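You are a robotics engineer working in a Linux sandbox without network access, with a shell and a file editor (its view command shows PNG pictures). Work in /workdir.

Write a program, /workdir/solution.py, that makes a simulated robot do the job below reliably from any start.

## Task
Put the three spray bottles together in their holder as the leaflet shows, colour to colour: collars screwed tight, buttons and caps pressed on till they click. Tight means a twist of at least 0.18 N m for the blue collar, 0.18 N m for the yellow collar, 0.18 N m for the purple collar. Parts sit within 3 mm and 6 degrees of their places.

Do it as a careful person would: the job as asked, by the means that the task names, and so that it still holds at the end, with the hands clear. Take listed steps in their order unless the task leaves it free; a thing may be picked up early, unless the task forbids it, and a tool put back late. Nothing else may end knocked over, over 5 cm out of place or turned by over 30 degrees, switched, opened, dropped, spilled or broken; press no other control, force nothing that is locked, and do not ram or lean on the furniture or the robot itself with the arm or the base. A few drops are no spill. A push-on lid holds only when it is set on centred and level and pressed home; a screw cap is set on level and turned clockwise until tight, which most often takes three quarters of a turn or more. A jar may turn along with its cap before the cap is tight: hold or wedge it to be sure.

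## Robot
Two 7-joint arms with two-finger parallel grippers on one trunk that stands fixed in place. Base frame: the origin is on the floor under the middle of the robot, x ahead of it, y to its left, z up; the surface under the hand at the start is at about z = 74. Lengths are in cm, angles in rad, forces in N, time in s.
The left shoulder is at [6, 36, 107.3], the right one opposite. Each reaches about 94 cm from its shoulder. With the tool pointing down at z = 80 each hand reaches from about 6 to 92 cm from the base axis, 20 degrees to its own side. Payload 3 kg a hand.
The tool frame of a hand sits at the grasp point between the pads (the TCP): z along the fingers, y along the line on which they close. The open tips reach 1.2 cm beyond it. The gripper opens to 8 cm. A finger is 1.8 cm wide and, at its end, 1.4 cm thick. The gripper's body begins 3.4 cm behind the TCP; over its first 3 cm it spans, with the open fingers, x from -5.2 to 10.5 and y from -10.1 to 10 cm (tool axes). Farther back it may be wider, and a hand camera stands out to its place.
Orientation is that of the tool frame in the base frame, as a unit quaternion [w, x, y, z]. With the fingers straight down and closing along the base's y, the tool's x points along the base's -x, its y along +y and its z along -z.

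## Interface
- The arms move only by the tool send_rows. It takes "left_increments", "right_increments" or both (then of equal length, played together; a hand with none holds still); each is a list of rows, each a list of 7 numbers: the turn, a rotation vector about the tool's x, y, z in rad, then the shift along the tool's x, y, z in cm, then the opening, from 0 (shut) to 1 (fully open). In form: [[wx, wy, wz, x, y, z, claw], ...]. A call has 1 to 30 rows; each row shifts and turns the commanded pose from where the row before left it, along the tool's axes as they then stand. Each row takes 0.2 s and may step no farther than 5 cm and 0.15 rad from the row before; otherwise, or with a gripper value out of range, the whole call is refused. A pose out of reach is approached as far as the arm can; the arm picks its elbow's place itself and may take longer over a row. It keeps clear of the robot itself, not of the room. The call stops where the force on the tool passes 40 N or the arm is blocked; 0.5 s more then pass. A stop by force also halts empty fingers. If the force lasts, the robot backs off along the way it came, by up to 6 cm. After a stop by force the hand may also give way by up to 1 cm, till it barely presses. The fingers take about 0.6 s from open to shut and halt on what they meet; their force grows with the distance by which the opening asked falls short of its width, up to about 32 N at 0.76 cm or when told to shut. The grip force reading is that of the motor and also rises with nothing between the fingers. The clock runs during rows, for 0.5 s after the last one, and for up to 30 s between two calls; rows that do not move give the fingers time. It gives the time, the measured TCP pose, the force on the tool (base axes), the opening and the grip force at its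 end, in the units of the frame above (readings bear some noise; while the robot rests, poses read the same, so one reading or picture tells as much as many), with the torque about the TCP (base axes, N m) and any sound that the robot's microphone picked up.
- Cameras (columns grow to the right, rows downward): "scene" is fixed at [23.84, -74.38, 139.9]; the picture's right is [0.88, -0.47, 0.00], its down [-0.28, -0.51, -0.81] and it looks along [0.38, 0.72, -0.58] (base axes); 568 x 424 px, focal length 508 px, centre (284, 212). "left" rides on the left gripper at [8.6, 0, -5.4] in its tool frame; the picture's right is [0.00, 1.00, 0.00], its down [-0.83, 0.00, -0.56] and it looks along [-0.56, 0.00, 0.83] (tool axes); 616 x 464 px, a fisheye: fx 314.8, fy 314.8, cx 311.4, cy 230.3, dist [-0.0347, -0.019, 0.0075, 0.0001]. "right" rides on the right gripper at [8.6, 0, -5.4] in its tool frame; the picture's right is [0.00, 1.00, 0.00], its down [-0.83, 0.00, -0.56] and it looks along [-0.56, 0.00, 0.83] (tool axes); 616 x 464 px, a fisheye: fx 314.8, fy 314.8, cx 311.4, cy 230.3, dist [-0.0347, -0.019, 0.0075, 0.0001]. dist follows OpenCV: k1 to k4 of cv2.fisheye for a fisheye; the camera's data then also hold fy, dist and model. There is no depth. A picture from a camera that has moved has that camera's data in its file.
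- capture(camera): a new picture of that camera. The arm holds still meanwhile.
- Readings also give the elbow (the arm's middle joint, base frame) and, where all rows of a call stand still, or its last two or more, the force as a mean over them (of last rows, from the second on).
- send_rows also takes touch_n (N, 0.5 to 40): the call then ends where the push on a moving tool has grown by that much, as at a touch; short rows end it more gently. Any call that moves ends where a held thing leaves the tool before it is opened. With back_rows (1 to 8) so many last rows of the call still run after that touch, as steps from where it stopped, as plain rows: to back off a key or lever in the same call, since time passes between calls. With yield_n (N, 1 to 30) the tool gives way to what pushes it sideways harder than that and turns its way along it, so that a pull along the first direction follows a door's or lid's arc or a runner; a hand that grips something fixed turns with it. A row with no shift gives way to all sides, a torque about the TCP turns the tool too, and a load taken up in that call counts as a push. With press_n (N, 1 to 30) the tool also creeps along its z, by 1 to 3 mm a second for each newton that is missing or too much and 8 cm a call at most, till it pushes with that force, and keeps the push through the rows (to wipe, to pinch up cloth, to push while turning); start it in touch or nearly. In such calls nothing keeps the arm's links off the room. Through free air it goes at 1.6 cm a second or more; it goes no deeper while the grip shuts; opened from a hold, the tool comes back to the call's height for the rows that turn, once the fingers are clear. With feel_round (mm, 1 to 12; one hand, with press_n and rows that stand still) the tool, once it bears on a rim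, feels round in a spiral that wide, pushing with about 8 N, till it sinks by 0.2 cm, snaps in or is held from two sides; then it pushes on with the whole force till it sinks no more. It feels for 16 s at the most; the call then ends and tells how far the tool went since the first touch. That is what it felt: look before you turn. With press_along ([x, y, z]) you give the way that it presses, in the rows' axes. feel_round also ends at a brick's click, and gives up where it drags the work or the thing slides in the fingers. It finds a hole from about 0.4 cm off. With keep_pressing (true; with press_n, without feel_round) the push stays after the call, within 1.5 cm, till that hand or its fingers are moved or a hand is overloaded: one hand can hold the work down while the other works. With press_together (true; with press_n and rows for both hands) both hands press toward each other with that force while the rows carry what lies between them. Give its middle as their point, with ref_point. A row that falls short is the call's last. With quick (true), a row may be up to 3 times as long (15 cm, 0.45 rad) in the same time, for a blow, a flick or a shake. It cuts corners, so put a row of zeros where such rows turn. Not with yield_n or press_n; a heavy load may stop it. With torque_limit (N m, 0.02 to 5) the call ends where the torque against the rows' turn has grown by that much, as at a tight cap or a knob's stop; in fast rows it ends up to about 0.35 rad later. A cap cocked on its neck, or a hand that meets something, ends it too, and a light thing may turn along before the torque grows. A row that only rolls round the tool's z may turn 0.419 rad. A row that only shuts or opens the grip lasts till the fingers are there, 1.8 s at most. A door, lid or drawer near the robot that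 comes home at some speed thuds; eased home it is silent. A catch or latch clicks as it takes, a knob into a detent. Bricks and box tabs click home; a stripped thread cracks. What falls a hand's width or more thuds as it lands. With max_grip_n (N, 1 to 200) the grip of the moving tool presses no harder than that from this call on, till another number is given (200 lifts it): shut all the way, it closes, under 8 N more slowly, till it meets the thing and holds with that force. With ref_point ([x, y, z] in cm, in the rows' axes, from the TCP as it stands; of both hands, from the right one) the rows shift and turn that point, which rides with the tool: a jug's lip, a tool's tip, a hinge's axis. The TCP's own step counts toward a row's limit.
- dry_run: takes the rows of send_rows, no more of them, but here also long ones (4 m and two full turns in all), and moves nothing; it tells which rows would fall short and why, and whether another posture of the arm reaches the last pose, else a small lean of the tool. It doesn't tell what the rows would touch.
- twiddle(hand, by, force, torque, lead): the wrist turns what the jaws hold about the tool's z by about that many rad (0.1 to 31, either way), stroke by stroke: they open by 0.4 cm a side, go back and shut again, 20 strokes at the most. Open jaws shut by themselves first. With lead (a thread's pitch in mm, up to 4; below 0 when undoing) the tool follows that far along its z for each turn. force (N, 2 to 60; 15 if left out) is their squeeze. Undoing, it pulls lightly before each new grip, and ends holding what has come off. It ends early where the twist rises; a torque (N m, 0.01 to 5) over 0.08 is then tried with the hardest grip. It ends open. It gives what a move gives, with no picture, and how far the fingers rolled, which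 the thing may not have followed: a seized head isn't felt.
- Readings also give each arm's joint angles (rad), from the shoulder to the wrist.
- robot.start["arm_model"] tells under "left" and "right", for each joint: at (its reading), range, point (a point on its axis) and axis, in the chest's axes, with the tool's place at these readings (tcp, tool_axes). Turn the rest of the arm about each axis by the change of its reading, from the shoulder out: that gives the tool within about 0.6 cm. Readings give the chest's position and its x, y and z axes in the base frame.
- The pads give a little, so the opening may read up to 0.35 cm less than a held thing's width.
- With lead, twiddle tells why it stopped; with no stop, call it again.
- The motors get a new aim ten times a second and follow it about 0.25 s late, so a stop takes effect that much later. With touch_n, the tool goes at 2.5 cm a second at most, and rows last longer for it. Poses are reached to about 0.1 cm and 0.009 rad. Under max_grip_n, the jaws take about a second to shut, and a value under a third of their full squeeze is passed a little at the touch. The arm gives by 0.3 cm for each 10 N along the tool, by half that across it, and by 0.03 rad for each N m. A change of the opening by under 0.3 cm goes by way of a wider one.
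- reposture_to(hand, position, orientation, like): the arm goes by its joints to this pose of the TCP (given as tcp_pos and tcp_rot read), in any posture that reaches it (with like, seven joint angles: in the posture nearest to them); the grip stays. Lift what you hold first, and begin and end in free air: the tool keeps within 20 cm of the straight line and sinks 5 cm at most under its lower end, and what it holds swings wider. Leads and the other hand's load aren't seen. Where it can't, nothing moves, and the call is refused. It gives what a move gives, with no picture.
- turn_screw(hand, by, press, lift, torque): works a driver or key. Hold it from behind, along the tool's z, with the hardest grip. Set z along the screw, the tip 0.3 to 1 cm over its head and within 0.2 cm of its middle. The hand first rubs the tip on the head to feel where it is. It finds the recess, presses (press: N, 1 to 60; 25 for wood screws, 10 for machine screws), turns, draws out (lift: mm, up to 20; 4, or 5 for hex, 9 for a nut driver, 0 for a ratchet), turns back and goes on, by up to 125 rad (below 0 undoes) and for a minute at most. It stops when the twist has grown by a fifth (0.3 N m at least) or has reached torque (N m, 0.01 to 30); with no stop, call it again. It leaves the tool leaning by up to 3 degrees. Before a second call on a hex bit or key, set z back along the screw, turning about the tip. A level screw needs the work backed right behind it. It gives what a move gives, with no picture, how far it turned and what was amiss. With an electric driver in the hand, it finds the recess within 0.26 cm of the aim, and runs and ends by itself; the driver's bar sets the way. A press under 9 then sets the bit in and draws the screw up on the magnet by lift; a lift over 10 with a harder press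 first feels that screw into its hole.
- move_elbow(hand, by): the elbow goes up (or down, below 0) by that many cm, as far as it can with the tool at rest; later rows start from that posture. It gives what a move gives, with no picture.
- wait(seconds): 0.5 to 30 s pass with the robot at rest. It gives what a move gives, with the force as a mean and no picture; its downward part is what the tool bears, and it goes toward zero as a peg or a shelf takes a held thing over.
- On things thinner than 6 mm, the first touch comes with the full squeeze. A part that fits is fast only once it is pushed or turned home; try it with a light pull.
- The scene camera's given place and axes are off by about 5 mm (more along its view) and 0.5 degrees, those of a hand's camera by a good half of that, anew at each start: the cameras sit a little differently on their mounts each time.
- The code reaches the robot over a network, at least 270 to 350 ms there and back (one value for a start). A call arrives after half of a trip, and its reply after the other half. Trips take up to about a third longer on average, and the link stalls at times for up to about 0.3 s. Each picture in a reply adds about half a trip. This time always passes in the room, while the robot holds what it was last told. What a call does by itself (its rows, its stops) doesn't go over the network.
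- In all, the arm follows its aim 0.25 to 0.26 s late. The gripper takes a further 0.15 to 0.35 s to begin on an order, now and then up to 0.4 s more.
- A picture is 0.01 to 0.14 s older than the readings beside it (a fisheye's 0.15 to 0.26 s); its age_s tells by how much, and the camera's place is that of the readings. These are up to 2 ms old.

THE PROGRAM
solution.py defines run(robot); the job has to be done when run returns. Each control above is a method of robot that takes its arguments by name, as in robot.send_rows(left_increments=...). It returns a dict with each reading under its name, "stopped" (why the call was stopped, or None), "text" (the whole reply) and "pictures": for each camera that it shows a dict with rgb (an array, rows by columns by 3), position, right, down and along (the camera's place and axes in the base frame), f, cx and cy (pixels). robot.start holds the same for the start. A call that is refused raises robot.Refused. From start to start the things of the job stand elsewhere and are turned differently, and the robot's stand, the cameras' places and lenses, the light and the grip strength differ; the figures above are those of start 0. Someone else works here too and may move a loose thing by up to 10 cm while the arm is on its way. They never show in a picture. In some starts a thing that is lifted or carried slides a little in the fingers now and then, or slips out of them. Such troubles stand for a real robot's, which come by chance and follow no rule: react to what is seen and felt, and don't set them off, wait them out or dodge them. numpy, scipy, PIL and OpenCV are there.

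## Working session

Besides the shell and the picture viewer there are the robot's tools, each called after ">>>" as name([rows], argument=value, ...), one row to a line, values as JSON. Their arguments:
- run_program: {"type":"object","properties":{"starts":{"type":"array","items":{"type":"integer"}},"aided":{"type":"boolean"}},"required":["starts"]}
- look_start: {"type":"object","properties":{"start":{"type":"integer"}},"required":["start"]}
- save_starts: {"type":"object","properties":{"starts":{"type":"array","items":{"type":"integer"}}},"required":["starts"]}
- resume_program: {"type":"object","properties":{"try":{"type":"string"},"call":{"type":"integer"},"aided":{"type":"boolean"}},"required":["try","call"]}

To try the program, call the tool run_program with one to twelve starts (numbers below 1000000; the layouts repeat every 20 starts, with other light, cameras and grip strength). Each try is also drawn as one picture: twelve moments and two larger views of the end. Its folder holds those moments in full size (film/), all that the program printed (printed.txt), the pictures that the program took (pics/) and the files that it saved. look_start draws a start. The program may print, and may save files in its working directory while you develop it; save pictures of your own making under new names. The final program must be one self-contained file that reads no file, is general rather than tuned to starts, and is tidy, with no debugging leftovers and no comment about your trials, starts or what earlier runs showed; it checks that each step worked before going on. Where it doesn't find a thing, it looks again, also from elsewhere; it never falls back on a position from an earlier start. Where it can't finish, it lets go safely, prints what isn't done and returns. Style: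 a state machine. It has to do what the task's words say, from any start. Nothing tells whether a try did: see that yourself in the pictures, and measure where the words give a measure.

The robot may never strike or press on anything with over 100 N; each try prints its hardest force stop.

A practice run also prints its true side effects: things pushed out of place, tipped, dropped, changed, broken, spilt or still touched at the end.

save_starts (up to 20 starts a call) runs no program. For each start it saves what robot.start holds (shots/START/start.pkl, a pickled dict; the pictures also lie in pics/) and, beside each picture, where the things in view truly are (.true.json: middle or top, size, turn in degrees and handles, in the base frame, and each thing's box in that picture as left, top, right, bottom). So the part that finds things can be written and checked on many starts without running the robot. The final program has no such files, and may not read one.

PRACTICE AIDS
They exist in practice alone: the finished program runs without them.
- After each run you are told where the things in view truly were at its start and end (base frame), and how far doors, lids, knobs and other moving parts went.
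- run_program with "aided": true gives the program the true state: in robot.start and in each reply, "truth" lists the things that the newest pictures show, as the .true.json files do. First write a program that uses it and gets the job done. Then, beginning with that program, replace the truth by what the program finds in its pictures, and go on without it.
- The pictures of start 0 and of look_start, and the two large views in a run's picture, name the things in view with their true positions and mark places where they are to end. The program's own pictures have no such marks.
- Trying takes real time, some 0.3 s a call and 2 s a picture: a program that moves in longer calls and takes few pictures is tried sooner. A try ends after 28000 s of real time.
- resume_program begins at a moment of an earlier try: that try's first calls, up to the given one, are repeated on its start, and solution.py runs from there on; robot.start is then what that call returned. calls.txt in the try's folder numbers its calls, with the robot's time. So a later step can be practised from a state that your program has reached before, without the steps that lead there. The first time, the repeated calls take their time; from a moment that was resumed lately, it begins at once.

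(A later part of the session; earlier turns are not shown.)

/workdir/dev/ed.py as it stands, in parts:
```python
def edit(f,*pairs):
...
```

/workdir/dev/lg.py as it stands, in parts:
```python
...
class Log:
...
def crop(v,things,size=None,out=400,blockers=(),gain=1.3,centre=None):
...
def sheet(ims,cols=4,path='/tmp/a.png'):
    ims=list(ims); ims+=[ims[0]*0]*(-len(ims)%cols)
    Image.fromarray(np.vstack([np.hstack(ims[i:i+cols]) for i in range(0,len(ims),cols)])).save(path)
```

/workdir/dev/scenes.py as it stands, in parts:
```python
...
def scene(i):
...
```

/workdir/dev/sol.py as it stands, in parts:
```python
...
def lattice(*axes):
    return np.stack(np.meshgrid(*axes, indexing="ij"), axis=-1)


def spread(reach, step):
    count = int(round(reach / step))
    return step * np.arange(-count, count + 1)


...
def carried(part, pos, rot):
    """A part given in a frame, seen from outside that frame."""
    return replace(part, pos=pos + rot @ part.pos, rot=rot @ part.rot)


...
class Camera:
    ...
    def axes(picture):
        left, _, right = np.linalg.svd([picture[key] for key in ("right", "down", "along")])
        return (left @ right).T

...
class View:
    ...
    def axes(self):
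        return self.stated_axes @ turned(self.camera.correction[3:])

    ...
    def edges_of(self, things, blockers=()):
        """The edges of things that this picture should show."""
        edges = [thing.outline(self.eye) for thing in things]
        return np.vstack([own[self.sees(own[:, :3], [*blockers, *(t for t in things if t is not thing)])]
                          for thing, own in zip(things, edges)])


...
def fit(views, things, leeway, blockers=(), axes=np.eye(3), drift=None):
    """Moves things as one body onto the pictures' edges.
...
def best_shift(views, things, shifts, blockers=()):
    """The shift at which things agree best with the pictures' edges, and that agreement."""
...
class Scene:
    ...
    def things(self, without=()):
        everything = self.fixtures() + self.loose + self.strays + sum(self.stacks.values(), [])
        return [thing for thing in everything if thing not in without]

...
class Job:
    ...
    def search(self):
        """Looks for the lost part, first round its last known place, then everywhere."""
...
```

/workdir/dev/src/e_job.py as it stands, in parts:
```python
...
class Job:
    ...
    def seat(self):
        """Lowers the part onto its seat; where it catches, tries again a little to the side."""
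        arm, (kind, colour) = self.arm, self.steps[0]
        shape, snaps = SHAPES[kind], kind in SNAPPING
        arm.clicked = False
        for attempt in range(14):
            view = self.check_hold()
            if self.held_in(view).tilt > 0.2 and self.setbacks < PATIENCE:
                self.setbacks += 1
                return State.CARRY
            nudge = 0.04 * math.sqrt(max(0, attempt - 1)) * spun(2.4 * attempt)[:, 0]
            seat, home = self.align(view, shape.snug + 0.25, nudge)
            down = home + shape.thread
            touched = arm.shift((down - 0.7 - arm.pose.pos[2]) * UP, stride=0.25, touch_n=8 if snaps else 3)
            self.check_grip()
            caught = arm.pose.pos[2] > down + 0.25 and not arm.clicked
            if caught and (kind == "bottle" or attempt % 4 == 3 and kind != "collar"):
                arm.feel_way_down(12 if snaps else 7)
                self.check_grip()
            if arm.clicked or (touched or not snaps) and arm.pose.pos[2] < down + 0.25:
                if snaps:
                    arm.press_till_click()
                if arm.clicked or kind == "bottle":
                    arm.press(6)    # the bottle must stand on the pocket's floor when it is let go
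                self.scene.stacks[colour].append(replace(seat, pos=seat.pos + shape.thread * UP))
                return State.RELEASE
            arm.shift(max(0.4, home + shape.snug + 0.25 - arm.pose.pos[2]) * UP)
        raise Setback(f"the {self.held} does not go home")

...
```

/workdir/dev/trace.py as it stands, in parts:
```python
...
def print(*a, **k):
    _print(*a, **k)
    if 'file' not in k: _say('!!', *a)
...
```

```bash
cd /workdir; grep -A5 "open.*STUCK" runs/041_start227/trace.txt | cut -c1-190; grep -n -B42 -A22 "does not sit right" runs/041_start227/trace.txt | cut -c1-200
```

```text
   WHERE 3 open [ 44.03 -11.79  87.32] rel 13 4.06 [([43.7, -11.9, 79.5], 0.0, 2), ([43.5, -11.7, 86.5], 161.0, 2)] STUCK
   r261 t=564.1 n=7 p=[ 44.02 -11.92  88.39] y=0.94 pt=0.00 w=4.06 f=[0.  0.4 0.4] mz=-0.02 q35=0.3,-0.0
   look #69 call 262 TRUE [43.8, -12.0, 86.4] foot 84.5 yaw 160.0 tilt 0
   top_sits True yellow cap rise 0.00 tilt 0.015 sup 0.86
   WHERE wiped [ 44.02 -11.92  88.39] rel 14 4.06 [([43.8, -12.0, 79.4], 0.0, 0), ([43.8, -12.0, 86.4], 160.0, 0)] 
   r263 t=566.1 n=2 p=[ 43.86 -11.75  87.32] y=0.93 pt=-0.00 w=4.06 f=[ 0.1 -0.5  0.3] mz=0.01 q35=0.3,-0.1
--
   WHERE 4 open [ 43.92 -11.74  87.32] rel 13 4.08 [([43.7, -11.9, 79.5], 0.0, 3), ([43.4, -11.7, 86.5], 160.0, 3)] STUCK
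   r267 t=573.8 n=7 p=[ 43.76 -11.73  88.39] y=0.93 pt=-0.00 w=4.08 f=[ 0.4  0.2 -0.2] mz=0.03 q35=0.3,-0.0
   look #70 call 268 TRUE [43.9, -12.0, 86.4] foot 84.5 yaw 157.0 tilt 0
   top_sits True yellow cap rise 0.02 tilt 0.016 sup 0.88
   WHERE wiped [ 43.76 -11.73  88.39] rel 16 4.08 [([43.9, -12.0, 79.4], 0.0, 0), ([43.9, -12.0, 86.4], 157.0, 0)] 
   r269 t=575.7 n=2 p=[ 43.98 -11.87  87.36] y=0.87 pt=-0.00 w=4.08 f=[-0.7  0.8  0.5] mz=-0.02 q35=0.3,-0.1
--
   WHERE 5 open [ 43.99 -11.83  87.31] rel 13 4.07 [([43.7, -11.9, 79.5], 0.0, 3), ([43.5, -11.7, 86.5], 157.0, 3)] STUCK
   r273 t=584.1 n=7 p=[ 44.01 -11.97  88.45] y=0.87 pt=-0.00 w=4.07 f=[-0.2 -0.2  0.4] mz=0.01 q35=0.3,-0.0
   look #71 call 274 TRUE [43.8, -12.0, 86.4] foot 84.5 yaw 155.0 tilt 0
   top_sits True yellow cap rise 0.02 tilt 0.014 sup 0.88
   WHERE wiped [ 44.01 -11.97  88.45] rel 15 4.07 [([43.8, -12.0, 79.4], 0.0, 0), ([43.8, -12.0, 86.4], 155.0, 0)] 
   r275 t=586.0 n=2 p=[ 43.87 -11.76  87.38] y=0.84 pt=-0.00 w=4.07 f=[0.  0.5 0.6] mz=0.03 q35=0.3,-0.1
283-   sight_seat [ 43.79 -12.01  85.83] err [-0.11  0.06 -1.11]
284-   r172 t=400.6 n=1 p=[ 43.8  -11.95  88.21] y=0.98 pt=0.00 w=1.34 f=[0.3 0.9 0. ] mz=0.01 q35=0.2,-0.0 touch_n=4
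285-   align home 87.19
286-   r173 t=402.0 n=7 p=[ 43.88 -11.83  88.03] y=0.98 pt=0.00 w=1.34 f=[-0.4  0.6  0.8] mz=-0.01 q35=0.2,-0.0 touch_n=8 TOUCH
287-   r174 t=403.1 n=1 p=[ 43.76 -11.94  88.35] y=0.98 pt=0.00 w=1.34 f=[-0.2  0.  -0.1] mz=0.01 q35=0.2,-0.0
288-   look #47 call 175 TRUE [44.1, -11.4, 87.6] foot 86.9 yaw -10.0 tilt 0 DIN [-0.69  0.07  0.12] SLIP
289-   held [ 43.79 -12.    87.  ] tilt 0.003 off [0.02 0.01 0.01] sup 0.43
290-   held [ 43.79 -12.    87.  ] tilt 0.003 off [0.02 0.01 0.01] sup 0.43
291-   sight_seat [ 43.8  -12.01  85.83] err [ 0.01 -0.01 -1.17]
292-   r176 t=405.0 n=1 p=[ 43.81 -11.95  88.3 ] y=0.98 pt=-0.00 w=1.34 f=[ 0.7 -0.3  0.4] mz=0.01 q35=0.2,-0.0 touch_n=4
293-   align home 87.18
294-   r177 t=406.7 n=8 p=[ 43.88 -11.75  88.  ] y=0.98 pt=0.00 w=1.34 f=[-0.1  0.1  1.4] mz=0.02 q35=0.2,-0.0 touch_n=8 TOUCH
295-   r178 t=407.7 n=1 p=[ 43.82 -11.84  88.2 ] y=0.98 pt=0.00 w=1.34 f=[0.5 0.1 0.3] mz=0.0 q35=0.2,-0.0
296-   r179 t=412.7 n=2 p=[ 44.03 -11.61  87.21] y=0.98 pt=-0.01 w=1.34 f=[ 1.5 -0.1  1.5] mz=0.01 q35=0.2,-0.0 press_n=12 feel_round=3 the right tool went since the first touch: [0.09, 0.16, -0.76] s
297-   r180 t=414.7 n=6 p=[ 44.11 -11.61  87.16] y=0.98 pt=-0.01 w=1.34 f=[-0.4  0.2 11.7] mz=-0.01 q35=0.2,-0.0 press_n=12
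298-   r181 t=416.8 n=6 p=[ 44.18 -11.46  87.1 ] y=0.98 pt=-0.01 w=1.35 f=[ 0.1 -0.9 17.3] mz=-0.01 q35=0.2,-0.0 press_n=18
299-   r182 t=418.8 n=6 p=[ 44.27 -11.23  86.31] y=0.99 pt=-0.02 w=1.35 f=[-1.9  6.1 24.1] mz=-0.05 q35=0.2,-0.1 press_n=25
300-RELEASE [('button', 'yellow')] cpu 31
301-   r183 t=421.3 n=2 p=[ 44.25 -11.27  86.34] y=0.99 pt=-0.02 w=2.46 f=[-0.8  0.2  0. ] mz=0.02 q35=0.2,-0.1 heard: thud
302-   r184 t=423.5 n=7 p=[ 44.07 -11.6   86.39] y=0.99 pt=-0.00 w=2.46 f=[-0.4  0.1  0.2] mz=-0.02 q35=0.2,-0.0
303-   MOVED {'name': 'spray button', 'centre': [48.4, -6.3, 74.7], 'size': [1.5, 1.5, 1.5], 'yaw': 154.0, 'tilt': 93, 'foot_top_z': [73.8, 75.6]} [[53.4, -14.8, 74.7], [38.4, -18.6, 74.7], [68.0, -47
304-   look #48 call 185 TRUE [48.4, -6.3, 74.7] foot 73.8 yaw 154.0 tilt 93
305-   top_sits False button rise 0.09 tilt 0.003 sup 0.14
306-   r186 t=426.9 n=9 p=[ 44.18 -11.37  87.83] y=0.98 pt=-0.02 w=2.46 f=[-0.9 -0.1  0.2] mz=-0.02 q35=0.2,-0.0
307-   look #49 call 187 TRUE [48.4, -6.3, 74.7] foot 73.8 yaw 154.0 tilt 93
308-   top_sits False button rise 0.11 tilt 0.008 sup 0.24
309-   r188 t=429.6 n=6 p=[ 44.22 -11.33  87.52] y=0.98 pt=-0.02 w=2.46 f=[-0.6  0.6 -0.2] mz=-0.02 q35=0.2,-0.0
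310-   look #50 call 189 TRUE [48.4, -6.3, 74.7] foot 73.8 yaw 154.0 tilt 93
311-   top_sits False button rise 0.12 tilt 0.007 sup 0.22
312-   r190 t=433.2 n=10 p=[ 44.3  -11.16  87.65] y=0.99 pt=-0.02 w=2.46 f=[0.  0.4 0. ] mz=-0.04 q35=0.2,-0.0
313-   look #51 call 191 TRUE [48.4, -6.3, 74.7] foot 73.8 yaw 154.0 tilt 93
314-   top_sits False button rise 0.12 tilt 0.009 sup 0.22
315-   r192 t=435.1 n=2 p=[ 44.2  -11.25  90.33] y=0.99 pt=-0.02 w=2.46 f=[-0.3 -0.6 -0.1] mz=-0.02 q35=0.2,0.0
316-   look #52 call 193 TRUE [48.4, -6.3, 74.7] foot 73.8 yaw 154.0 tilt 93
317-   top_sits False button rise -0.09 tilt 0.003 sup 0.32
318-   r194 t=437.0 n=2 p=[ 44.18 -11.22  95.38] y=0.99 pt=-0.02 w=2.46 f=[-0.2 -0.5 -1.2] mz=-0.01 q35=0.2,0.0
319-   r195 t=438.9 n=5 p=[ 44.75 -11.09  95.24] y=0.77 pt=0.30 w=7.97 f=[0.2 0.2 0.8] mz=0.0 q35=0.2,-0.1
320-   look #53 call 196 TRUE [48.4, -6.3, 74.7] foot 73.8 yaw 154.0 tilt 93
321-   top_sits False button rise -0.07 tilt 0.006 sup 0.35
322-   r197 t=443.0 n=13 p=[ 43.15 -10.82  95.26] y=2.17 pt=0.30 w=7.97 f=[ 0.2 -0.5  0.3] mz=-0.01 q35=0.3,-0.4
323-   look #54 call 198 TRUE [48.4, -6.3, 74.7] foot 73.8 yaw 154.0 tilt 93
324-   top_sits False button rise -0.05 tilt 0.015 sup 0.38
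325:!! release: the button does not sit right
326-RECOVER [('button', 'yellow')] cpu 33
327-   r199 t=444.8 n=2 p=[ 43.15 -10.82  95.26] y=2.17 pt=0.30 w=7.97 f=[-0.1  0.  -0.2] mz=-0.03 q35=0.3,-0.4
328-   r200 t=446.5 n=4 p=[ 43.05 -10.95 102.18] y=2.17 pt=0.30 w=7.97 f=[-0.7  0.4  0. ] mz=0.01 q35=0.3,-0.3
329-SEARCH [('button', 'yellow')] cpu 33
330-   r201 t=450.3 n=15 p=[ 42.63 -13.07  93.11] y=0.76 pt=0.30 w=7.97 f=[0.1 0.4 0. ] mz=0.0 q35=0.3,-0.1
331-   look #55 call 202 TRUE [48.4, -6.3, 74.7] foot 73.8 yaw 154.0 tilt 93
332-   r203 t=454.0 n=12 p=[ 44.53 -13.45  93.21] y=1.97 pt=0.30 w=7.97 f=[ 1.4 -1.  -0.4] mz=-0.01 q35=0.3,-0.4
333-   look #56 call 204 TRUE [48.4, -6.3, 74.7] foot 73.8 yaw 154.0 tilt 93
334-   r205 t=457.8 n=12 p=[ 45.37 -12.03  92.91] y=3.16 pt=0.31 w=7.97 f=[ 0.3 -0.6 -0.1] mz=-0.02 q35=0.2,-0.4
335-   look #57 call 206 TRUE [48.4, -6.3, 74.7] foot 73.8 yaw 154.0 tilt 93
336-CHOOSE [('button', 'yellow')] cpu 33
337-   fetching button [ 68.03 -47.66  74.  ] cost 7.18 right yaw 2.98 pitch -0.5 home True at [ 68.03 -47.66  75.68]
338-APPROACH [('button', 'yellow')] cpu 35
339-   r207 t=461.4 n=2 p=[ 45.26 -12.09  97.98] y=3.16 pt=0.30 w=7.97 f=[ 0.7 -0.2  0.5] mz=0.01 q35=0.2,-0.3
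340-   r208 t=465.6 n=16 p=[ 68.35 -47.63  82.7 ] y=2.98 pt=-0.50 w=2.56 f=[-0.4  0.7 -0.5] mz=-0.03 q35=-0.2,0.1
341-   look #58 call 209 TRUE [68.0, -47.7, 74.7] foot 74.0 yaw -81.0 tilt 0
342-   resight [ 68.02 -47.74  74.  ] off [-0.01 -0.08 -0.  ] tilt 0.00 sup [0.92]
343-GRASP [('button', 'yellow')] cpu 35
344-   r210 t=469.7 n=8 p=[ 67.77 -47.72  76.2 ] y=2.98 pt=-0.50 w=2.56 f=[-1.  -0.7  0.4] mz=-0.01 q35=-0.2,0.2 touch_n=4
345-   r211 t=470.7 n=1 p=[ 68.07 -47.77  75.67] y=2.98 pt=-0.50 w=2.56 f=[ 0.2  0.  -0.2] mz=0.0 q35=-0.2,0.2 touch_n=4
346-   r212 t=472.3 n=2 p=[ 68.08 -47.77  75.69] y=2.98 pt=-0.50 w=1.38 f=[ 0.5 -0.2  1.1] mz=-0.03 q35=-0.2,0.2
347-CARRY [('button', 'yellow')] cpu 35
```

```bash
cd /workdir; sed -n 246,287p runs/041_start227/trace.txt | cut -c1-200; cat > /tmp/v.py <<'E'
import sys; sys.path.insert(0,'/workdir/dev')
from lg import *
L=Log('041_start227'); ims=[]
for i in range(42,48):
    v=L[i]; h=v.job['held']
    if h: 
        h=carried(h,v.tool_pos,v.tool_rot); ims.append(crop(v,[h],size=70,out=400,centre=h.middle))
sheet(ims,3)
E
python3 /tmp/v.py
```

```text
   r153 t=368.7 n=2 p=[ 53.44 -14.86  75.33] y=3.34 pt=0.00 w=1.39 f=[-0.3  0.3 -0.4] mz=-0.03 q35=0.2,-0.4
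CARRY [('button', 'yellow')] cpu 29
   r154 t=370.1 n=2 p=[ 53.45 -14.76  78.34] y=3.33 pt=0.00 w=1.39 f=[ 0.7  0.4 -0.3] mz=-0.01 q35=0.3,-0.4
   r155 t=377.0 n=30 p=[ 48.14 -13.52  88.29] y=2.08 pt=-0.00 w=1.34 f=[-0.1 -0.8 -0.2] mz=0.02 q35=0.2,-0.0
   r156 t=382.8 n=25 p=[ 43.83 -12.13  90.33] y=0.98 pt=0.00 w=1.34 f=[-0.1  0.   0.2] mz=-0.01 q35=0.2,-0.0
   r157 t=383.8 n=1 p=[ 43.78 -12.    89.98] y=0.98 pt=-0.00 w=1.34 f=[ 0.5 -0.4 -0.1] mz=0.0 q35=0.2,0.0 touch_n=6
SEAT [('button', 'yellow')] cpu 29
   look #41 call 158 TRUE [44.1, -11.5, 89.3] foot 88.5 yaw -10.0 tilt 1 DIN [-0.63  0.05  0.08] SLIP
   held [ 43.81 -12.04  88.66] tilt 0.005 off [0.01 0.01 0.01] sup 0.29
   held [ 43.81 -12.04  88.66] tilt 0.005 off [0.01 0.01 0.01] sup 0.29
   sight_seat [ 43.79 -12.02  85.83] err [-0.02  0.02 -2.83]
   r159 t=386.4 n=3 p=[ 43.76 -12.03  88.22] y=0.98 pt=-0.00 w=1.34 f=[ 0.4 -0.6  0. ] mz=0.01 q35=0.2,-0.0 touch_n=4
   look #42 call 160 TRUE [44.1, -11.5, 87.5] foot 86.7 yaw -10.0 tilt 0 DIN [-0.68  0.07  0.03] SLIP
   held [ 43.78 -12.12  86.8 ] tilt 0.003 off [-0.01 -0.01 -0.  ] sup 0.36
   sight_seat [ 43.8  -12.01  85.83] err [ 0.02  0.11 -0.97]
   r161 t=388.1 n=1 p=[ 43.79 -11.96  88.26] y=0.98 pt=0.00 w=1.34 f=[-0.5 -0.7  0.5] mz=0.02 q35=0.2,-0.0 touch_n=4
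   align home 87.25
   r162 t=389.9 n=7 p=[ 43.79 -11.94  88.01] y=0.98 pt=-0.00 w=1.34 f=[-0.2  0.4  1.3] mz=0.01 q35=0.2,-0.0 touch_n=8 TOUCH
   r163 t=390.9 n=1 p=[ 43.74 -12.01  88.26] y=0.98 pt=0.00 w=1.34 f=[ 0.9 -0.2  0.7] mz=-0.03 q35=0.2,-0.0
   look #43 call 164 TRUE [44.1, -11.5, 87.6] foot 86.8 yaw -10.0 tilt 0 DIN [-0.65 -0.01  0.05] SLIP
   held [ 43.75 -12.03  86.93] tilt 0.003 off [0.01 0.01 0.01] sup 0.36
   held [ 43.75 -12.03  86.93] tilt 0.003 off [0.01 0.01 0.01] sup 0.36
   sight_seat [ 43.79 -11.99  85.83] err [ 0.04  0.04 -1.1 ]
   align home 87.16
   r165 t=393.5 n=8 p=[ 43.84 -11.93  88.01] y=0.98 pt=-0.00 w=1.34 f=[-0.8 -0.2  1.8] mz=-0.01 q35=0.2,-0.0 touch_n=8 TOUCH
   r166 t=394.5 n=1 p=[ 43.74 -11.97  88.26] y=0.98 pt=0.00 w=1.34 f=[ 0.4 -0.3  0.1] mz=0.01 q35=0.2,-0.0
   look #44 call 167 TRUE [44.1, -11.4, 87.6] foot 86.8 yaw -10.0 tilt 0 DIN [-0.68  0.05  0.05] SLIP
   held [ 43.76 -12.01  86.92] tilt 0.003 off [-0.01 -0.02 -0.01] sup 0.29
   SLID [ 43.62 -12.21  87.41] tilt 0.376 off [-0.15 -0.22  0.48] px 14.4 sup [0.29, 0.46, 0.64, 0.5, 0.5, 0.56]
   r168 t=396.4 n=2 p=[ 43.67 -11.88  89.79] y=0.98 pt=0.00 w=1.34 f=[ 0.7 -0.1  0.2] mz=-0.01 q35=0.2,-0.0
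   look #45 call 169 TRUE [44.0, -11.4, 89.1] foot 88.3 yaw -10.0 tilt 0 DIN [-0.63  0.03  0.06] SLIP
   held [ 43.68 -11.94  88.44] tilt 0.003 off [0.01 0.   0.  ] sup 0.29
   held [ 43.68 -11.94  88.44] tilt 0.003 off [0.01 0.   0.  ] sup 0.29
   sight_seat [ 43.79 -12.02  85.83] err [ 0.11 -0.08 -2.61]
   r170 t=398.9 n=3 p=[ 43.89 -12.02  88.3 ] y=0.98 pt=0.00 w=1.34 f=[0.6 0.  0.9] mz=0.0 q35=0.2,-0.0 touch_n=4
   look #46 call 171 TRUE [44.2, -11.5, 87.6] foot 86.9 yaw -10.0 tilt 0 DIN [-0.64  0.06  0.07] SLIP
   held [ 43.9  -12.07  86.94] tilt 0.003 off [ 0.  0. -0.] sup 0.36
   sight_seat [ 43.79 -12.01  85.83] err [-0.11  0.06 -1.11]
   r172 t=400.6 n=1 p=[ 43.8  -11.95  88.21] y=0.98 pt=0.00 w=1.34 f=[0.3 0.9 0. ] mz=0.01 q35=0.2,-0.0 touch_n=4
   align home 87.19
   r173 t=402.0 n=7 p=[ 43.88 -11.83  88.03] y=0.98 pt=0.00 w=1.34 f=[-0.4  0.6  0.8] mz=-0.01 q35=0.2,-0.0 touch_n=8 TOUCH
   r174 t=403.1 n=1 p=[ 43.76 -11.94  88.35] y=0.98 pt=0.00 w=1.34 f=[-0.2  0.  -0.1] mz=0.01 q35=0.2,-0.0
```

View /tmp/a.png

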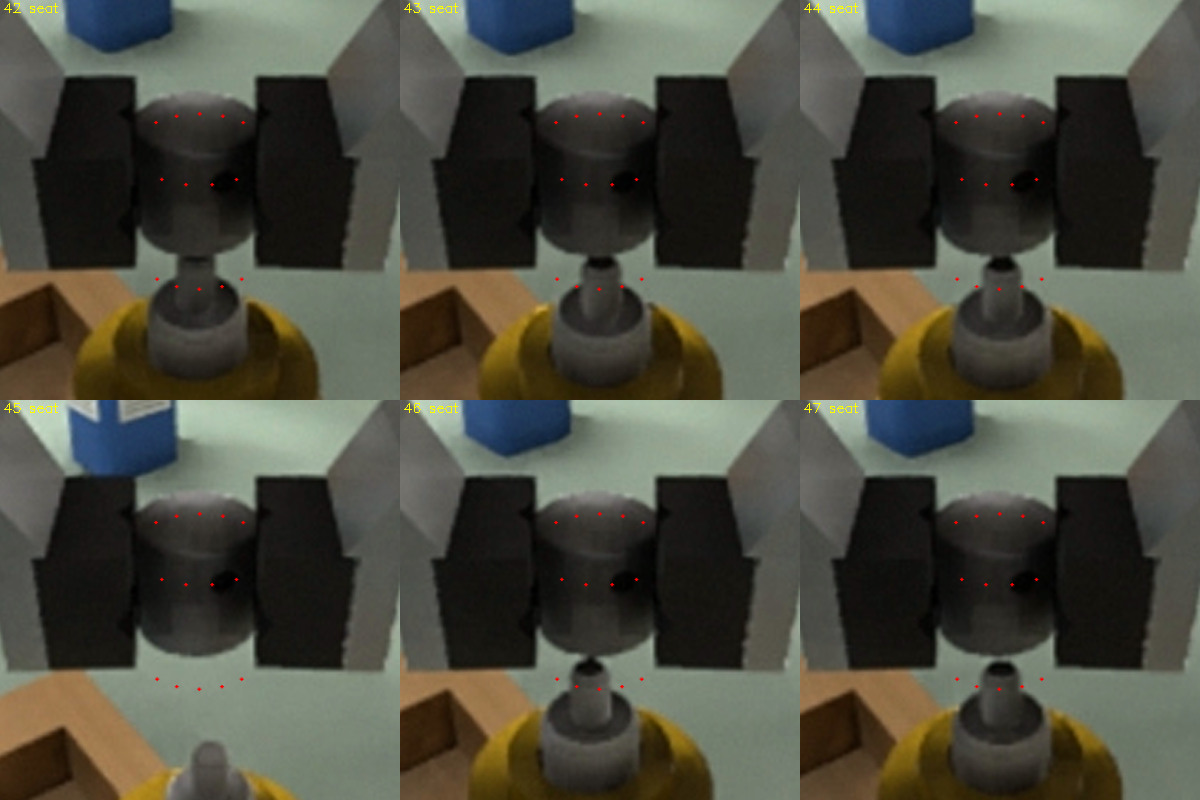

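```bash
cd /workdir; sed -n 236,246p runs/041_start227/trace.txt | cut -c1-200; export OMP_NUM_THREADS=1 OPENBLAS_NUM_THREADS=1
python3 - <<'E'
import re,glob
for f in sorted(glob.glob('/workdir/runs/0[2-4]*/trace.txt')):
    step=None; seen=set()
    for l in open(f):
        if l.startswith('SEAT'): step=l.split(']')[0][6:]; first=True
        m=re.search(r'look #(\d+).*tilt (\d+) DIN \[(.*?)\] SLIP',l)
        if m and step and step not in seen:
            seen.add(step); d=[float(x) for x in m[3].split()]
            if abs(d[0])>0.2 or abs(d[2])>0.25: print(f.split('/')[3],m[1],step,m[2],d)
E
```

```text
CHOOSE [('button', 'yellow')] cpu 27
   fetching button [ 53.45 -14.82  74.  ] cost 0.42 right yaw 3.34 pitch 0.0 home True at [ 53.45 -14.82  75.4 ]
APPROACH [('button', 'yellow')] cpu 29
   r148 t=356.2 n=1 p=[ 43.78 -12.05  90.35] y=0.71 pt=-0.00 w=4.49 f=[ 0.1 -0.7  0.5] mz=-0.01 q35=0.3,-0.0
   r149 t=362.0 n=25 p=[ 53.5  -14.86  82.38] y=3.34 pt=-0.00 w=2.6 f=[0.1 0.6 1. ] mz=0.01 q35=0.3,-0.3
   look #40 call 150 TRUE [53.4, -14.8, 74.7] foot 74.0 yaw 115.0 tilt 0
   resight [ 53.42 -14.87  74.  ] off [-0.02 -0.05 -0.  ] tilt 0.00 sup [0.81]
GRASP [('button', 'yellow')] cpu 29
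   r151 t=366.1 n=7 p=[ 53.39 -14.93  75.83] y=3.34 pt=0.00 w=2.6 f=[ 0.1 -0.1  0. ] mz=0.01 q35=0.2,-0.4 touch_n=4
   r152 t=367.1 n=1 p=[ 53.45 -14.87  75.32] y=3.33 pt=0.00 w=2.6 f=[-0.8  0.  -1. ] mz=-0.02 q35=0.2,-0.4 touch_n=4
   r153 t=368.7 n=2 p=[ 53.44 -14.86  75.33] y=3.34 pt=0.00 w=1.39 f=[-0.3  0.3 -0.4] mz=-0.03 q35=0.2,-0.4
020_start39 17 ('bottle', 'blue') 1 [-0.28, -0.1, 0.01]
023_start41 56 ('pump', 'blue') 8 [0.13, 0.04, 0.41]
023_start42 97 ('button', 'blue') 25 [0.04, -0.06, -0.93]
023_start44 21 ('bottle', 'yellow') 1 [-0.23, -0.11, -0.01]
023_start44 63 ('pump', 'purple') 1 [0.39, -0.12, 0.37]
024_start101 97 ('cap', 'blue') 0 [0.22, -0.07, 0.13]
024_start105 17 ('bottle', 'blue') 0 [-0.03, -0.06, 0.4]
024_start107 37 ('pump', 'blue') 0 [0.04, -0.02, 0.3]
024_start108 33 ('pump', 'yellow') 0 [0.05, 0.13, 0.35]
025_start111 119 ('cap', 'purple') 0 [-0.1, -0.03, 0.52]
025_start112 57 ('pump', 'yellow') 0 [-0.09, -0.05, 0.33]
025_start112 96 ('cap', 'blue') 0 [-0.03, -0.02, 1.33]
025_start113 78 ('cap', 'yellow') 1 [-0.02, 0.02, 1.95]
025_start114 17 ('bottle', 'blue') 0 [-0.19, 0.01, 0.69]
025_start115 17 ('bottle', 'blue') 0 [-0.22, -0.12, -0.06]
025_start115 26 ('bottle', 'purple') 0 [-0.23, -0.14, -0.04]
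027_start139 64 ('pump', 'blue') 2 [0.27, 0.04, -0.01]
028_start141 35 ('pump', 'yellow') 0 [-0.05, -0.05, 0.3]
028_start144 54 ('collar', 'purple') 0 [0.26, 0.02, -0.05]
028_start145 41 ('collar', 'blue') 1 [-0.24, -0.07, -0.05]
028_start148 81 ('cap', 'blue') 1 [0.01, 0.08, 1.17]
030_start172 41 ('collar', 'blue') 2 [0.24, -0.05, 0.32]
030_start173 21 ('bottle', 'yellow') 0 [-0.09, -0.01, 0.39]
030_start178 25 ('bottle', 'purple') 1 [0.02, 0.05, 0.36]
034_start210 33 ('bottle', 'purple') 0 [-0.02, -0.01, 0.36]
035_start213 17 ('bottle', 'blue') 0 [-0.14, -0.07, 1.77]
036_start212 51 ('collar', 'yellow') 1 [0.0, 0.02, 0.47]
036_start218 21 ('bottle', 'yellow') 1 [0.02, 0.03, 0.84]
036_start218 86 ('cap', 'purple') 0 [0.26, -0.03, -0.07]
040_start176 25 ('pump', 'yellow') 0 [-0.03, -0.04, 0.39]
041_start227 41 ('button', 'yellow') 1 [-0.63, 0.05, 0.08]
```

```bash
cd /workdir; export OMP_NUM_THREADS=1 OPENBLAS_NUM_THREADS=1; cat > /tmp/v.py <<'E'
import sys; sys.path.insert(0,'/workdir/dev')
from lg import *
L=Log('041_start227'); ims=[]
for i in range(41,48):
    v=L[i]; h=carried(v.job['held'],v.tool_pos,v.tool_rot); things=v.scene.things(); axes=v.tool_rot
    out=[]
    for dx in np.arange(-0.9,0.01,0.1):
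        p=replace(h,pos=h.pos+axes@[dx,0,0]); (q,),s=fit([v],[p],(0.1,0.03,0.02,0.004,0.004,0.01),things,axes)
        out.append(f'{dx:.1f}:{len(v.edges_of([p],things))}:{s:.2f}')
    print(i,*out)
    shifts = lattice(spread(0.9, 0.06), [0.0], 0.6 + spread(1.2, 0.06)).reshape(-1, 3) @ axes.T
    sh,a=best_shift([v],[h],shifts,things); print('   best',sh@axes,a)
    p=replace(h,pos=h.pos+axes@[-0.65,0,0.05]); ims.append(crop(v,[p],size=70,out=400,centre=h.middle))
sheet(ims[:3],3)
E
python3 /tmp/v.py
```

```text
41 -0.9:14:0.36 -0.8:14:0.64 -0.7:14:0.60 -0.6:14:0.79 -0.5:14:0.79 -0.4:14:0.71 -0.3:14:0.14 -0.2:14:0.36 -0.1:14:0.36 -0.0:14:0.29
   best [-0.9 -0.   0.3] 0.6124586115398312
42 -0.9:14:0.21 -0.8:14:0.71 -0.7:14:0.71 -0.6:14:0.71 -0.5:14:0.71 -0.4:14:0.57 -0.3:14:0.57 -0.2:14:0.79 -0.1:14:0.71 -0.0:14:0.57
   best [-0.84 -0.    0.18] 0.6696157651407644
43 -0.9:14:0.29 -0.8:14:0.64 -0.7:14:0.57 -0.6:14:0.64 -0.5:14:0.64 -0.4:14:0.71 -0.3:14:0.50 -0.2:14:0.57 -0.1:14:0.64 -0.0:14:0.36
   best [-0.84  0.    0.18] 0.7065656520397118
44 -0.9:14:0.21 -0.8:14:0.71 -0.7:14:0.64 -0.6:14:0.64 -0.5:14:0.64 -0.4:14:0.71 -0.3:14:0.14 -0.2:14:0.57 -0.1:14:0.57 -0.0:14:0.50
   best [-0.84  0.    0.18] 0.7004798070474644
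45 -0.9:14:0.36 -0.8:14:0.79 -0.7:14:0.73 -0.6:14:0.73 -0.5:14:0.79 -0.4:14:0.64 -0.3:14:0.21 -0.2:14:0.43 -0.1:14:0.43 -0.0:14:0.36
   best [-0.9  0.   0.3] 0.6619302362828339
46 -0.9:14:0.21 -0.8:14:0.71 -0.7:14:0.71 -0.6:14:0.71 -0.5:14:0.64 -0.4:14:0.64 -0.3:14:0.64 -0.2:14:0.36 -0.1:14:0.43 -0.0:14:0.36
   best [-0.84  0.    0.18] 0.6694876786061643
47 -0.9:14:0.14 -0.8:14:0.71 -0.7:14:0.71 -0.6:14:0.57 -0.5:14:0.64 -0.4:14:0.71 -0.3:14:0.43 -0.2:14:0.50 -0.1:14:0.57 -0.0:14:0.36
   best [-0.84  0.    0.18] 0.6982959980906245
```

View /tmp/a.png

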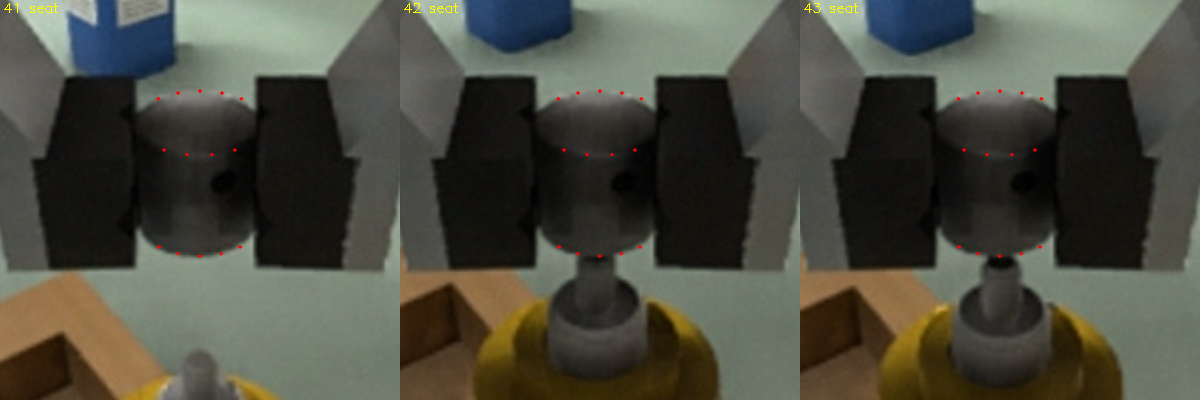

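```bash
cd /workdir; python3 - <<'E'
import re,glob,collections
C=collections.defaultdict(collections.Counter); S=collections.defaultdict(list)
for f in sorted(glob.glob('/workdir/runs/02[5-9]*/trace.txt')+glob.glob('/workdir/runs/0[34]*/trace.txt')):
    cur=None
    for l in open(f):
        if re.match(r'[A-Z]+ \[',l):
            if cur:
                C[cur[0]][cur[1]]+=1
                if cur[1]>2: print(f.split('/')[3],cur,l.split()[0])
            cur=[re.search(r"\('(\w+)'",l)[1],0,[],0] if l.startswith('SEAT') else None
        elif cur:
            if 'align home' in l: cur[1]+=1
            if 'SLIP' in l: cur[3]=1
            m=re.search(r'held .* sup ([\d.]+)',l)
            if m and len(cur[2])<6: cur[2].append(float(m[1]))
for k,c in C.items(): print(k,sorted(c.items()))
E
```

```text
025_start101 ['collar', 8, [0.84, 0.84, 0.81, 0.83, 0.85, 0.85], 1] RELEASE
025_start108 ['collar', 4, [0.87, 0.87, 0.92, 0.89, 0.89, 0.91], 0] RELEASE
025_start108 ['button', 4, [0.19, 0.25, 0.62, 0.62, 0.62, 0.62], 0] RELEASE
025_start113 ['collar', 4, [0.93, 0.93, 0.89, 0.9, 0.9, 0.93], 0] RELEASE
025_start115 ['collar', 4, [0.93, 0.93, 0.94, 0.89, 0.89, 0.84], 0] RELEASE
025_start119 ['collar', 3, [0.97, 0.97, 0.91, 0.94, 0.93, 0.93], 0] RELEASE
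027_start139 ['collar', 4, [0.93, 0.93, 0.93, 0.92, 0.92, 0.9], 0] RELEASE
027_start139 ['cap', 4, [0.7, 0.7, 0.65, 0.74, 0.74, 0.68], 0] RELEASE
028_start142 ['collar', 3, [0.87, 0.87, 0.9, 0.9, 0.9, 0.89], 0] RELEASE
028_start143 ['collar', 4, [0.97, 0.97, 0.95, 0.92, 0.92, 0.94], 0] RELEASE
028_start144 ['collar', 14, [0.93, 0.93, 0.87, 0.85, 0.85, 0.86], 1] RELEASE
028_start145 ['collar', 7, [0.9, 0.9, 0.89, 0.9, 0.9, 0.85], 1] RELEASE
028_start148 ['collar', 3, [0.89, 0.89, 0.41, 0.38, 0.84, 0.84], 0] RELEASE
028_start148 ['cap', 3, [0.23, 0.23, 0.27, 0.29, 0.33, 0.29], 1] RELEASE
028_start149 ['collar', 3, [0.85, 0.85, 0.89, 0.85, 0.85, 0.9], 0] RELEASE
028_start150 ['collar', 8, [0.86, 0.86, 0.93, 0.93, 0.93, 0.91], 0] RELEASE
029_start167 ['collar', 3, [0.96, 0.96, 0.91, 0.91, 0.91, 0.93], 0] RELEASE
030_start172 ['collar', 6, [0.27, 0.2, 0.74, 0.82, 0.82, 0.82], 1] RELEASE
030_start172 ['collar', 5, [0.93, 0.93, 0.95, 0.92, 0.92, 0.97], 0] RELEASE
030_start172 ['collar', 5, [0.94, 0.94, 0.93, 0.97, 0.97, 0.94], 0] RELEASE
030_start174 ['collar', 4, [0.93, 0.93, 0.92, 0.93, 0.93, 0.92], 0] RELEASE
030_start174 ['collar', 3, [0.95, 0.95, 0.89, 0.93, 0.93, 0.92], 0] RELEASE
030_start176 ['cap', 4, [0.58, 0.58, 0.58, 0.57, 0.57, 0.58], 0] RELEASE
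030_start187 ['collar', 6, [0.94, 0.94, 0.91, 0.91, 0.91, 0.85], 1] RELEASE
031_start176 ['collar', 3, [0.9, 0.9, 0.91, 0.92, 0.92, 0.93], 0] RELEASE
032_start176 ['collar', 3, [0.93, 0.93, 0.94, 0.96, 0.96, 0.95], 0] RELEASE
032_start36 ['collar', 3, [0.86, 0.86, 0.9, 0.88, 0.88, 0.91], 0] RELEASE
033_start176 ['collar', 6, [0.88, 0.88, 0.89, 0.9, 0.92, 0.92], 0] RELEASE
033_start36 ['collar', 3, [0.88, 0.88, 0.86, 0.9, 0.9, 0.91], 0] RELEASE
034_start200 ['button', 3, [0.62, 0.62, 0.44, 0.31, 0.38, 0.38], 0] RELEASE
034_start204 ['collar', 3, [0.94, 0.94, 0.9, 0.91, 0.91, 0.94], 0] RELEASE
034_start205 ['collar', 4, [0.9, 0.9, 0.88, 0.85, 0.85, 0.86], 0] RELEASE
034_start206 ['collar', 4, [0.98, 0.98, 0.92, 0.93, 0.93, 0.91], 0] RELEASE
034_start209 ['collar', 9, [0.92, 0.92, 0.86, 0.91, 0.91, 0.85], 0] RELEASE
034_start210 ['collar', 3, [0.99, 0.99, 0.97, 0.91, 0.91, 0.95], 0] RELEASE
035_start211 ['button', 4, [0.31, 0.38, 0.62, 0.62, 0.56, 0.56], 0] RELEASE
035_start213 ['cap', 3, [0.85, 0.85, 0.82, 0.85, 0.85, 0.82], 0] RELEASE
035_start222 ['collar', 3, [0.95, 0.95, 0.93, 0.91, 0.91, 0.9], 0] RELEASE
035_start224 ['button', 3, [0.64, 0.64, 0.64, 0.64, 0.64, 0.64], 0] RELEASE
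035_start226 ['cap', 3, [0.89, 0.89, 0.82, 0.78, 0.78, 0.8], 0] RELEASE
035_start229 ['collar', 3, [0.88, 0.88, 0.85, 0.91, 0.91, 0.83], 0] RELEASE
036_start212 ['collar', 5, [0.71, 0.71, 0.69, 0.71, 0.71, 0.72], 0] RELEASE
036_start214 ['collar', 6, [0.83, 0.83, 0.87, 0.87, 0.87, 0.83], 0] RELEASE
036_start214 ['collar', 3, [0.92, 0.92, 0.84, 0.87, 0.87, 0.86], 0] RELEASE
036_start217 ['collar', 3, [0.95, 0.95, 0.95, 0.94, 0.94, 0.89], 0] RELEASE
036_start218 ['cap', 3, [0.85, 0.85, 0.85, 0.87, 0.87, 0.84], 0] RELEASE
036_start220 ['collar', 3, [0.84, 0.84, 0.83, 0.86, 0.86, 0.83], 0] RELEASE
036_start220 ['collar', 3, [0.92, 0.92, 0.87, 0.85, 0.85, 0.84], 0] RELEASE
036_start225 ['collar', 9, [0.94, 0.94, 0.87, 0.9, 0.9, 0.85], 0] RELEASE
036_start227 ['button', 4, [0.38, 0.38, 0.56, 0.25, 0.44, 0.62], 0] RELEASE
038_start36 ['collar', 3, [0.84, 0.84, 0.84, 0.85, 0.85, 0.8], 0] RELEASE
039_start176 ['collar', 5, [0.91, 0.91, 0.84, 0.88, 0.88, 0.9], 1] RELEASE
040_start176 ['collar', 6, [0.94, 0.94, 0.92, 0.95, 0.95, 0.89], 0] RELEASE
040_start36 ['cap', 5, [0.52, 0.52, 0.63, 0.63, 0.63, 0.67], 0] RELEASE
041_start227 ['collar', 4, [0.93, 0.93, 0.88, 0.87, 0.87, 0.91], 0] RELEASE
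041_start227 ['button', 4, [0.29, 0.29, 0.36, 0.36, 0.36, 0.29], 1] RELEASE
bottle [(0, 2), (1, 222)]
pump [(1, 232), (2, 1)]
collar [(1, 146), (2, 30), (3, 19), (4, 9), (5, 4), (6, 5), (7, 1), (8, 2), (9, 2), (14, 1)]
button [(1, 193), (2, 14), (3, 2), (4, 4)]
cap [(1, 185), (2, 20), (3, 4), (4, 2), (5, 1)]
```

```bash
cd /workdir; cat > /tmp/e.py <<'E'
import sys; sys.path.insert(0,'/workdir/dev')
from ed import edit
edit('e_job.py',
('''        """Lowers the part onto its seat; where it catches, tries again a little to the side."""''',
'''        """Lowers the part onto its seat; where it catches, tries again a little to the side.

        A small part that keeps catching may have shifted unseen: it is gripped anew before more force is used.
        """'''),
('for attempt in range(14):','for attempt in range(3 if snaps and self.setbacks < 3 else 14):'))
E
python3 /tmp/e.py; dev/tv.sh 036_start219 260 | head -40; grep -n "^SEARCH\|look #" runs/036_start219/trace.txt | sed -n 18,45p | cut -c1-150
```

```text
87: l58 t=141.6 n=2 p=[ 43.8 -10.59 81.06] y=0.00 pt=-0.01 w=4.17 f=[ 0.8 -0.3 0.5] mz=-0.01 press_n=7 feel_round=3 the left tool went since the first touch: [-0.02, 0.02, -2.0] stopped in row 2 (left hand): it sank and bears again, or is held from two sides
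96: fetching yellow bottle [33.11 -3.12 74. ] cost 3.73 left yaw -0.85 pitch 0.3 home True at [33.11 -3.12 80.41]
108: l70 t=169.6 n=19 p=[37.81 -2.56 86.47] y=-0.47 pt=0.30 w=0.02 f=[-0.2 -0.3 0.1] mz=0.02 stopped in row 10 (left hand): the held thing left the tool
109:!! carry: the yellow bottle has left the fingers
115: MOVED {'yellow bottle', [33.4, -11.1, 76.1], 84.0, 90
116: MOVED {'blue cap', [33.4, -17.4, 75.8], 105.0, 0
123: fallen yellow bottle 3 24.0 [33.12 -8.28 78.62] ax [-0. -0. -1.] 0.42 | [40.07 0.09 81.81] ax [ 0. 0. -1.] 0.21 |
133: fallen yellow bottle 4 6.0 [ 33.14 -10.75 76.06] ax [-0.48 0.87 0. ] 0.43 | [33.44 -8.73 78.62] ax [ 0. 0. -1.] 0.32 |
143: fallen yellow bottle 3 24.0 [31.69 -8.7 76.06] ax [-0.48 0.88 0. ] 0.33 | [38.82 2.26 81.81] ax [-0. -0. -1.] 0.25 |
151: fallen yellow bottle 3 24.0 [32. -9.48 76.06] ax [-0.55 0.84 -0. ] 0.41 | [32.97 -8.88 77.93] ax [0.68 0.1 0.72] 0.39 | [42.3 -3.93 81.81] ax [-0. -0. -1.] 0.16 |
164: fallen yellow bottle 4 6.0 [33. -9.25 78.62] ax [ 0. 0. -1.] 0.36 | [32.98 -9.24 78.62] ax [-0. -0. -1.] 0.34 |
175: fallen yellow bottle 3 24.0 [ 33.33 -11.02 76.06] ax [ 0.48 -0.88 -0. ] 0.68 | [ 38.8 -12.74 76.06] ax [ 0.55 -0.84 -0. ] 0.00 |
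188: fallen yellow bottle 4 6.0 [33.28 -9.61 78.62] ax [-0. 0. -1.] 0.35 | [32.94 -9.05 78.62] ax [-0. -0. -1.] 0.29 |
197: fallen yellow bottle 3 24.0 [ 33.16 -10.9 76.06] ax [-0.57 0.82 -0. ] 0.47 | [39.2 2.88 79.25] ax [-0.47 0.88 -0. ] 0.28 |
206: fallen yellow bottle 3 24.0 [36.59 62.25 76.06] ax [-0.73 -0.68 -0. ] 0.31 |
215: fallen yellow bottle 3 24.0 [57.02 59.02 76.06] ax [-0.11 -0.99 -0. ] 0.52 | [54.4 63.07 78.34] ax [ 0.38 -0.8 0.46] 0.50 | [52.52 57.3 76.06] ax [-1. -0.01 0. ] 0.50 |
224: fallen yellow bottle 3 24.0 [ 60.12 -19.45 78.62] ax [ 0. 0. -1.] 0.04 |
234: fallen yellow bottle 3 24.0 [ 56.36 -28.77 76.06] ax [-0.86 0.52 0. ] 0.00 |
280: r194 t=504.4 n=8 p=[ 54.62 -16.51 95.98] y=0.69 pt=0.00 w=0.0 f=[ 0.7 -0.5 0.6] mz=-0.01 stopped in row 8 (right hand): the held thing left the tool
281:!! carry: the pump has left the fingers
393: twiddle 257 t=681.0 p=[43.79 6.41 84.56] y=1.70 w=5.2 fingers rolled: 12.723 strokes: 7 stopped: the twist at the wrist rose to the torque asked for
446: twiddle 292 t=796.5 p=[ 43.67 -10.52 84.57] y=1.54 w=5.27 fingers rolled: 12.654 strokes: 7 stopped: the twist at the wrist rose to the torque asked for
460: fetching button [ 35.66 -34.54 74. ] cost 0.81 right yaw -0.00 pitch 0.3 home True at [ 35.66 -34.54 75.61]
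493: fetching button [ 31.44 -35.69 74. ] cost 1.30 right yaw -0.00 pitch 0.5 home True at [ 31.44 -35.69 75.68]
529:!! approach: the blue cap is not where it was seen
542: fallen blue cap 3 24.0 [ 33.25 -17.45 75.8 ] ax [-0. 0. 1.] 0.76 | [42.98 7.45 75.54] ax [ 1. -0.09 0. ] 0.00 |
552: fallen blue cap 4 6.0 [ 33.3 -17.42 75.8 ] ax [0. 0. 1.] 0.85 |
553: hollow top 0.02/0.70 top 0.02/0.69 top 0.02/0.86 top 0.01/0.86
555: fetching blue cap [ 33.3 -17.42 74. ] cost 0.39 right yaw 0.59 pitch 0.1 home True at [ 33.3 -17.42 76.68]
625:!! not done: bottle of the yellow bottle: none was found that could be grasped; pump of the yellow bottle; collar of the yellow bottle; button of the yellow bottle; cap of the yellow bottle
75:   look #17 call 52 TRUE [43.7, -10.5, 83.9] foot 79.3 yaw 90.0 tilt 0 DIN [-0.06  0.03  0.01]
80:   look #18 call 54 TRUE [43.9, -10.5, 82.0] foot 77.4 yaw 90.0 tilt 0 DIN [-0.09 -0.01  0.03]
92:   look #19 call 62 TRUE [43.9, -10.6, 79.4] foot 74.8 yaw 90.0 tilt 0
100:   look #20 call 65 TRUE [33.2, -3.1, 78.6] foot 74.0 yaw -138.0 tilt 0
113:SEARCH [('bottle', 'yellow')] cpu 36
117:   look #21 call 74 TRUE [33.4, -11.1, 76.1] foot 74.0 yaw 84.0 tilt 90
119:   look #22 call 76 TRUE [33.4, -11.1, 76.1] foot 74.0 yaw 84.0 tilt 90
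121:   look #23 call 78 TRUE [33.4, -11.1, 76.1] foot 74.0 yaw 84.0 tilt 90
125:   look #24 call 80 TRUE [33.4, -11.1, 76.1] foot 74.0 yaw 84.0 tilt 90
127:   look #25 call 82 TRUE [33.4, -11.1, 76.1] foot 74.0 yaw 84.0 tilt 90
129:   look #26 call 84 TRUE [33.4, -11.1, 76.1] foot 74.0 yaw 84.0 tilt 90
132:   look #27 call 87 TRUE [33.4, -11.1, 76.1] foot 74.0 yaw 84.0 tilt 90
137:   look #28 call 91 TRUE [33.4, -11.1, 76.1] foot 74.0 yaw 84.0 tilt 90
139:   look #29 call 93 TRUE [33.4, -11.1, 76.1] foot 74.0 yaw 84.0 tilt 90
141:   look #30 call 95 TRUE [33.4, -11.1, 76.1] foot 74.0 yaw 84.0 tilt 90
145:   look #31 call 97 TRUE [33.4, -11.1, 76.1] foot 74.0 yaw 84.0 tilt 90
147:   look #32 call 99 TRUE [33.4, -11.1, 76.1] foot 74.0 yaw 84.0 tilt 90
149:   look #33 call 101 TRUE [33.4, -11.1, 76.1] foot 74.0 yaw 84.0 tilt 90
156:   look #34 call 106 TRUE [33.4, -11.1, 76.1] foot 74.0 yaw 84.0 tilt 90
158:   look #35 call 108 TRUE [33.4, -11.1, 76.1] foot 74.0 yaw 84.0 tilt 90
160:   look #36 call 110 TRUE [33.4, -11.1, 76.1] foot 74.0 yaw 84.0 tilt 90
163:   look #37 call 113 TRUE [33.4, -11.1, 76.1] foot 74.0 yaw 84.0 tilt 90
168:   look #38 call 117 TRUE [33.4, -11.1, 76.1] foot 74.0 yaw 84.0 tilt 90
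170:   look #39 call 119 TRUE [33.4, -11.1, 76.1] foot 74.0 yaw 84.0 tilt 90
173:   look #40 call 122 TRUE [33.4, -11.1, 76.1] foot 74.0 yaw 84.0 tilt 90
180:   look #41 call 127 TRUE [33.4, -11.1, 76.1] foot 74.0 yaw 84.0 tilt 90
182:   look #42 call 129 TRUE [33.4, -11.1, 76.1] foot 74.0 yaw 84.0 tilt 90
184:   look #43 call 131 TRUE [33.4, -11.1, 76.1] foot 74.0 yaw 84.0 tilt 90
```

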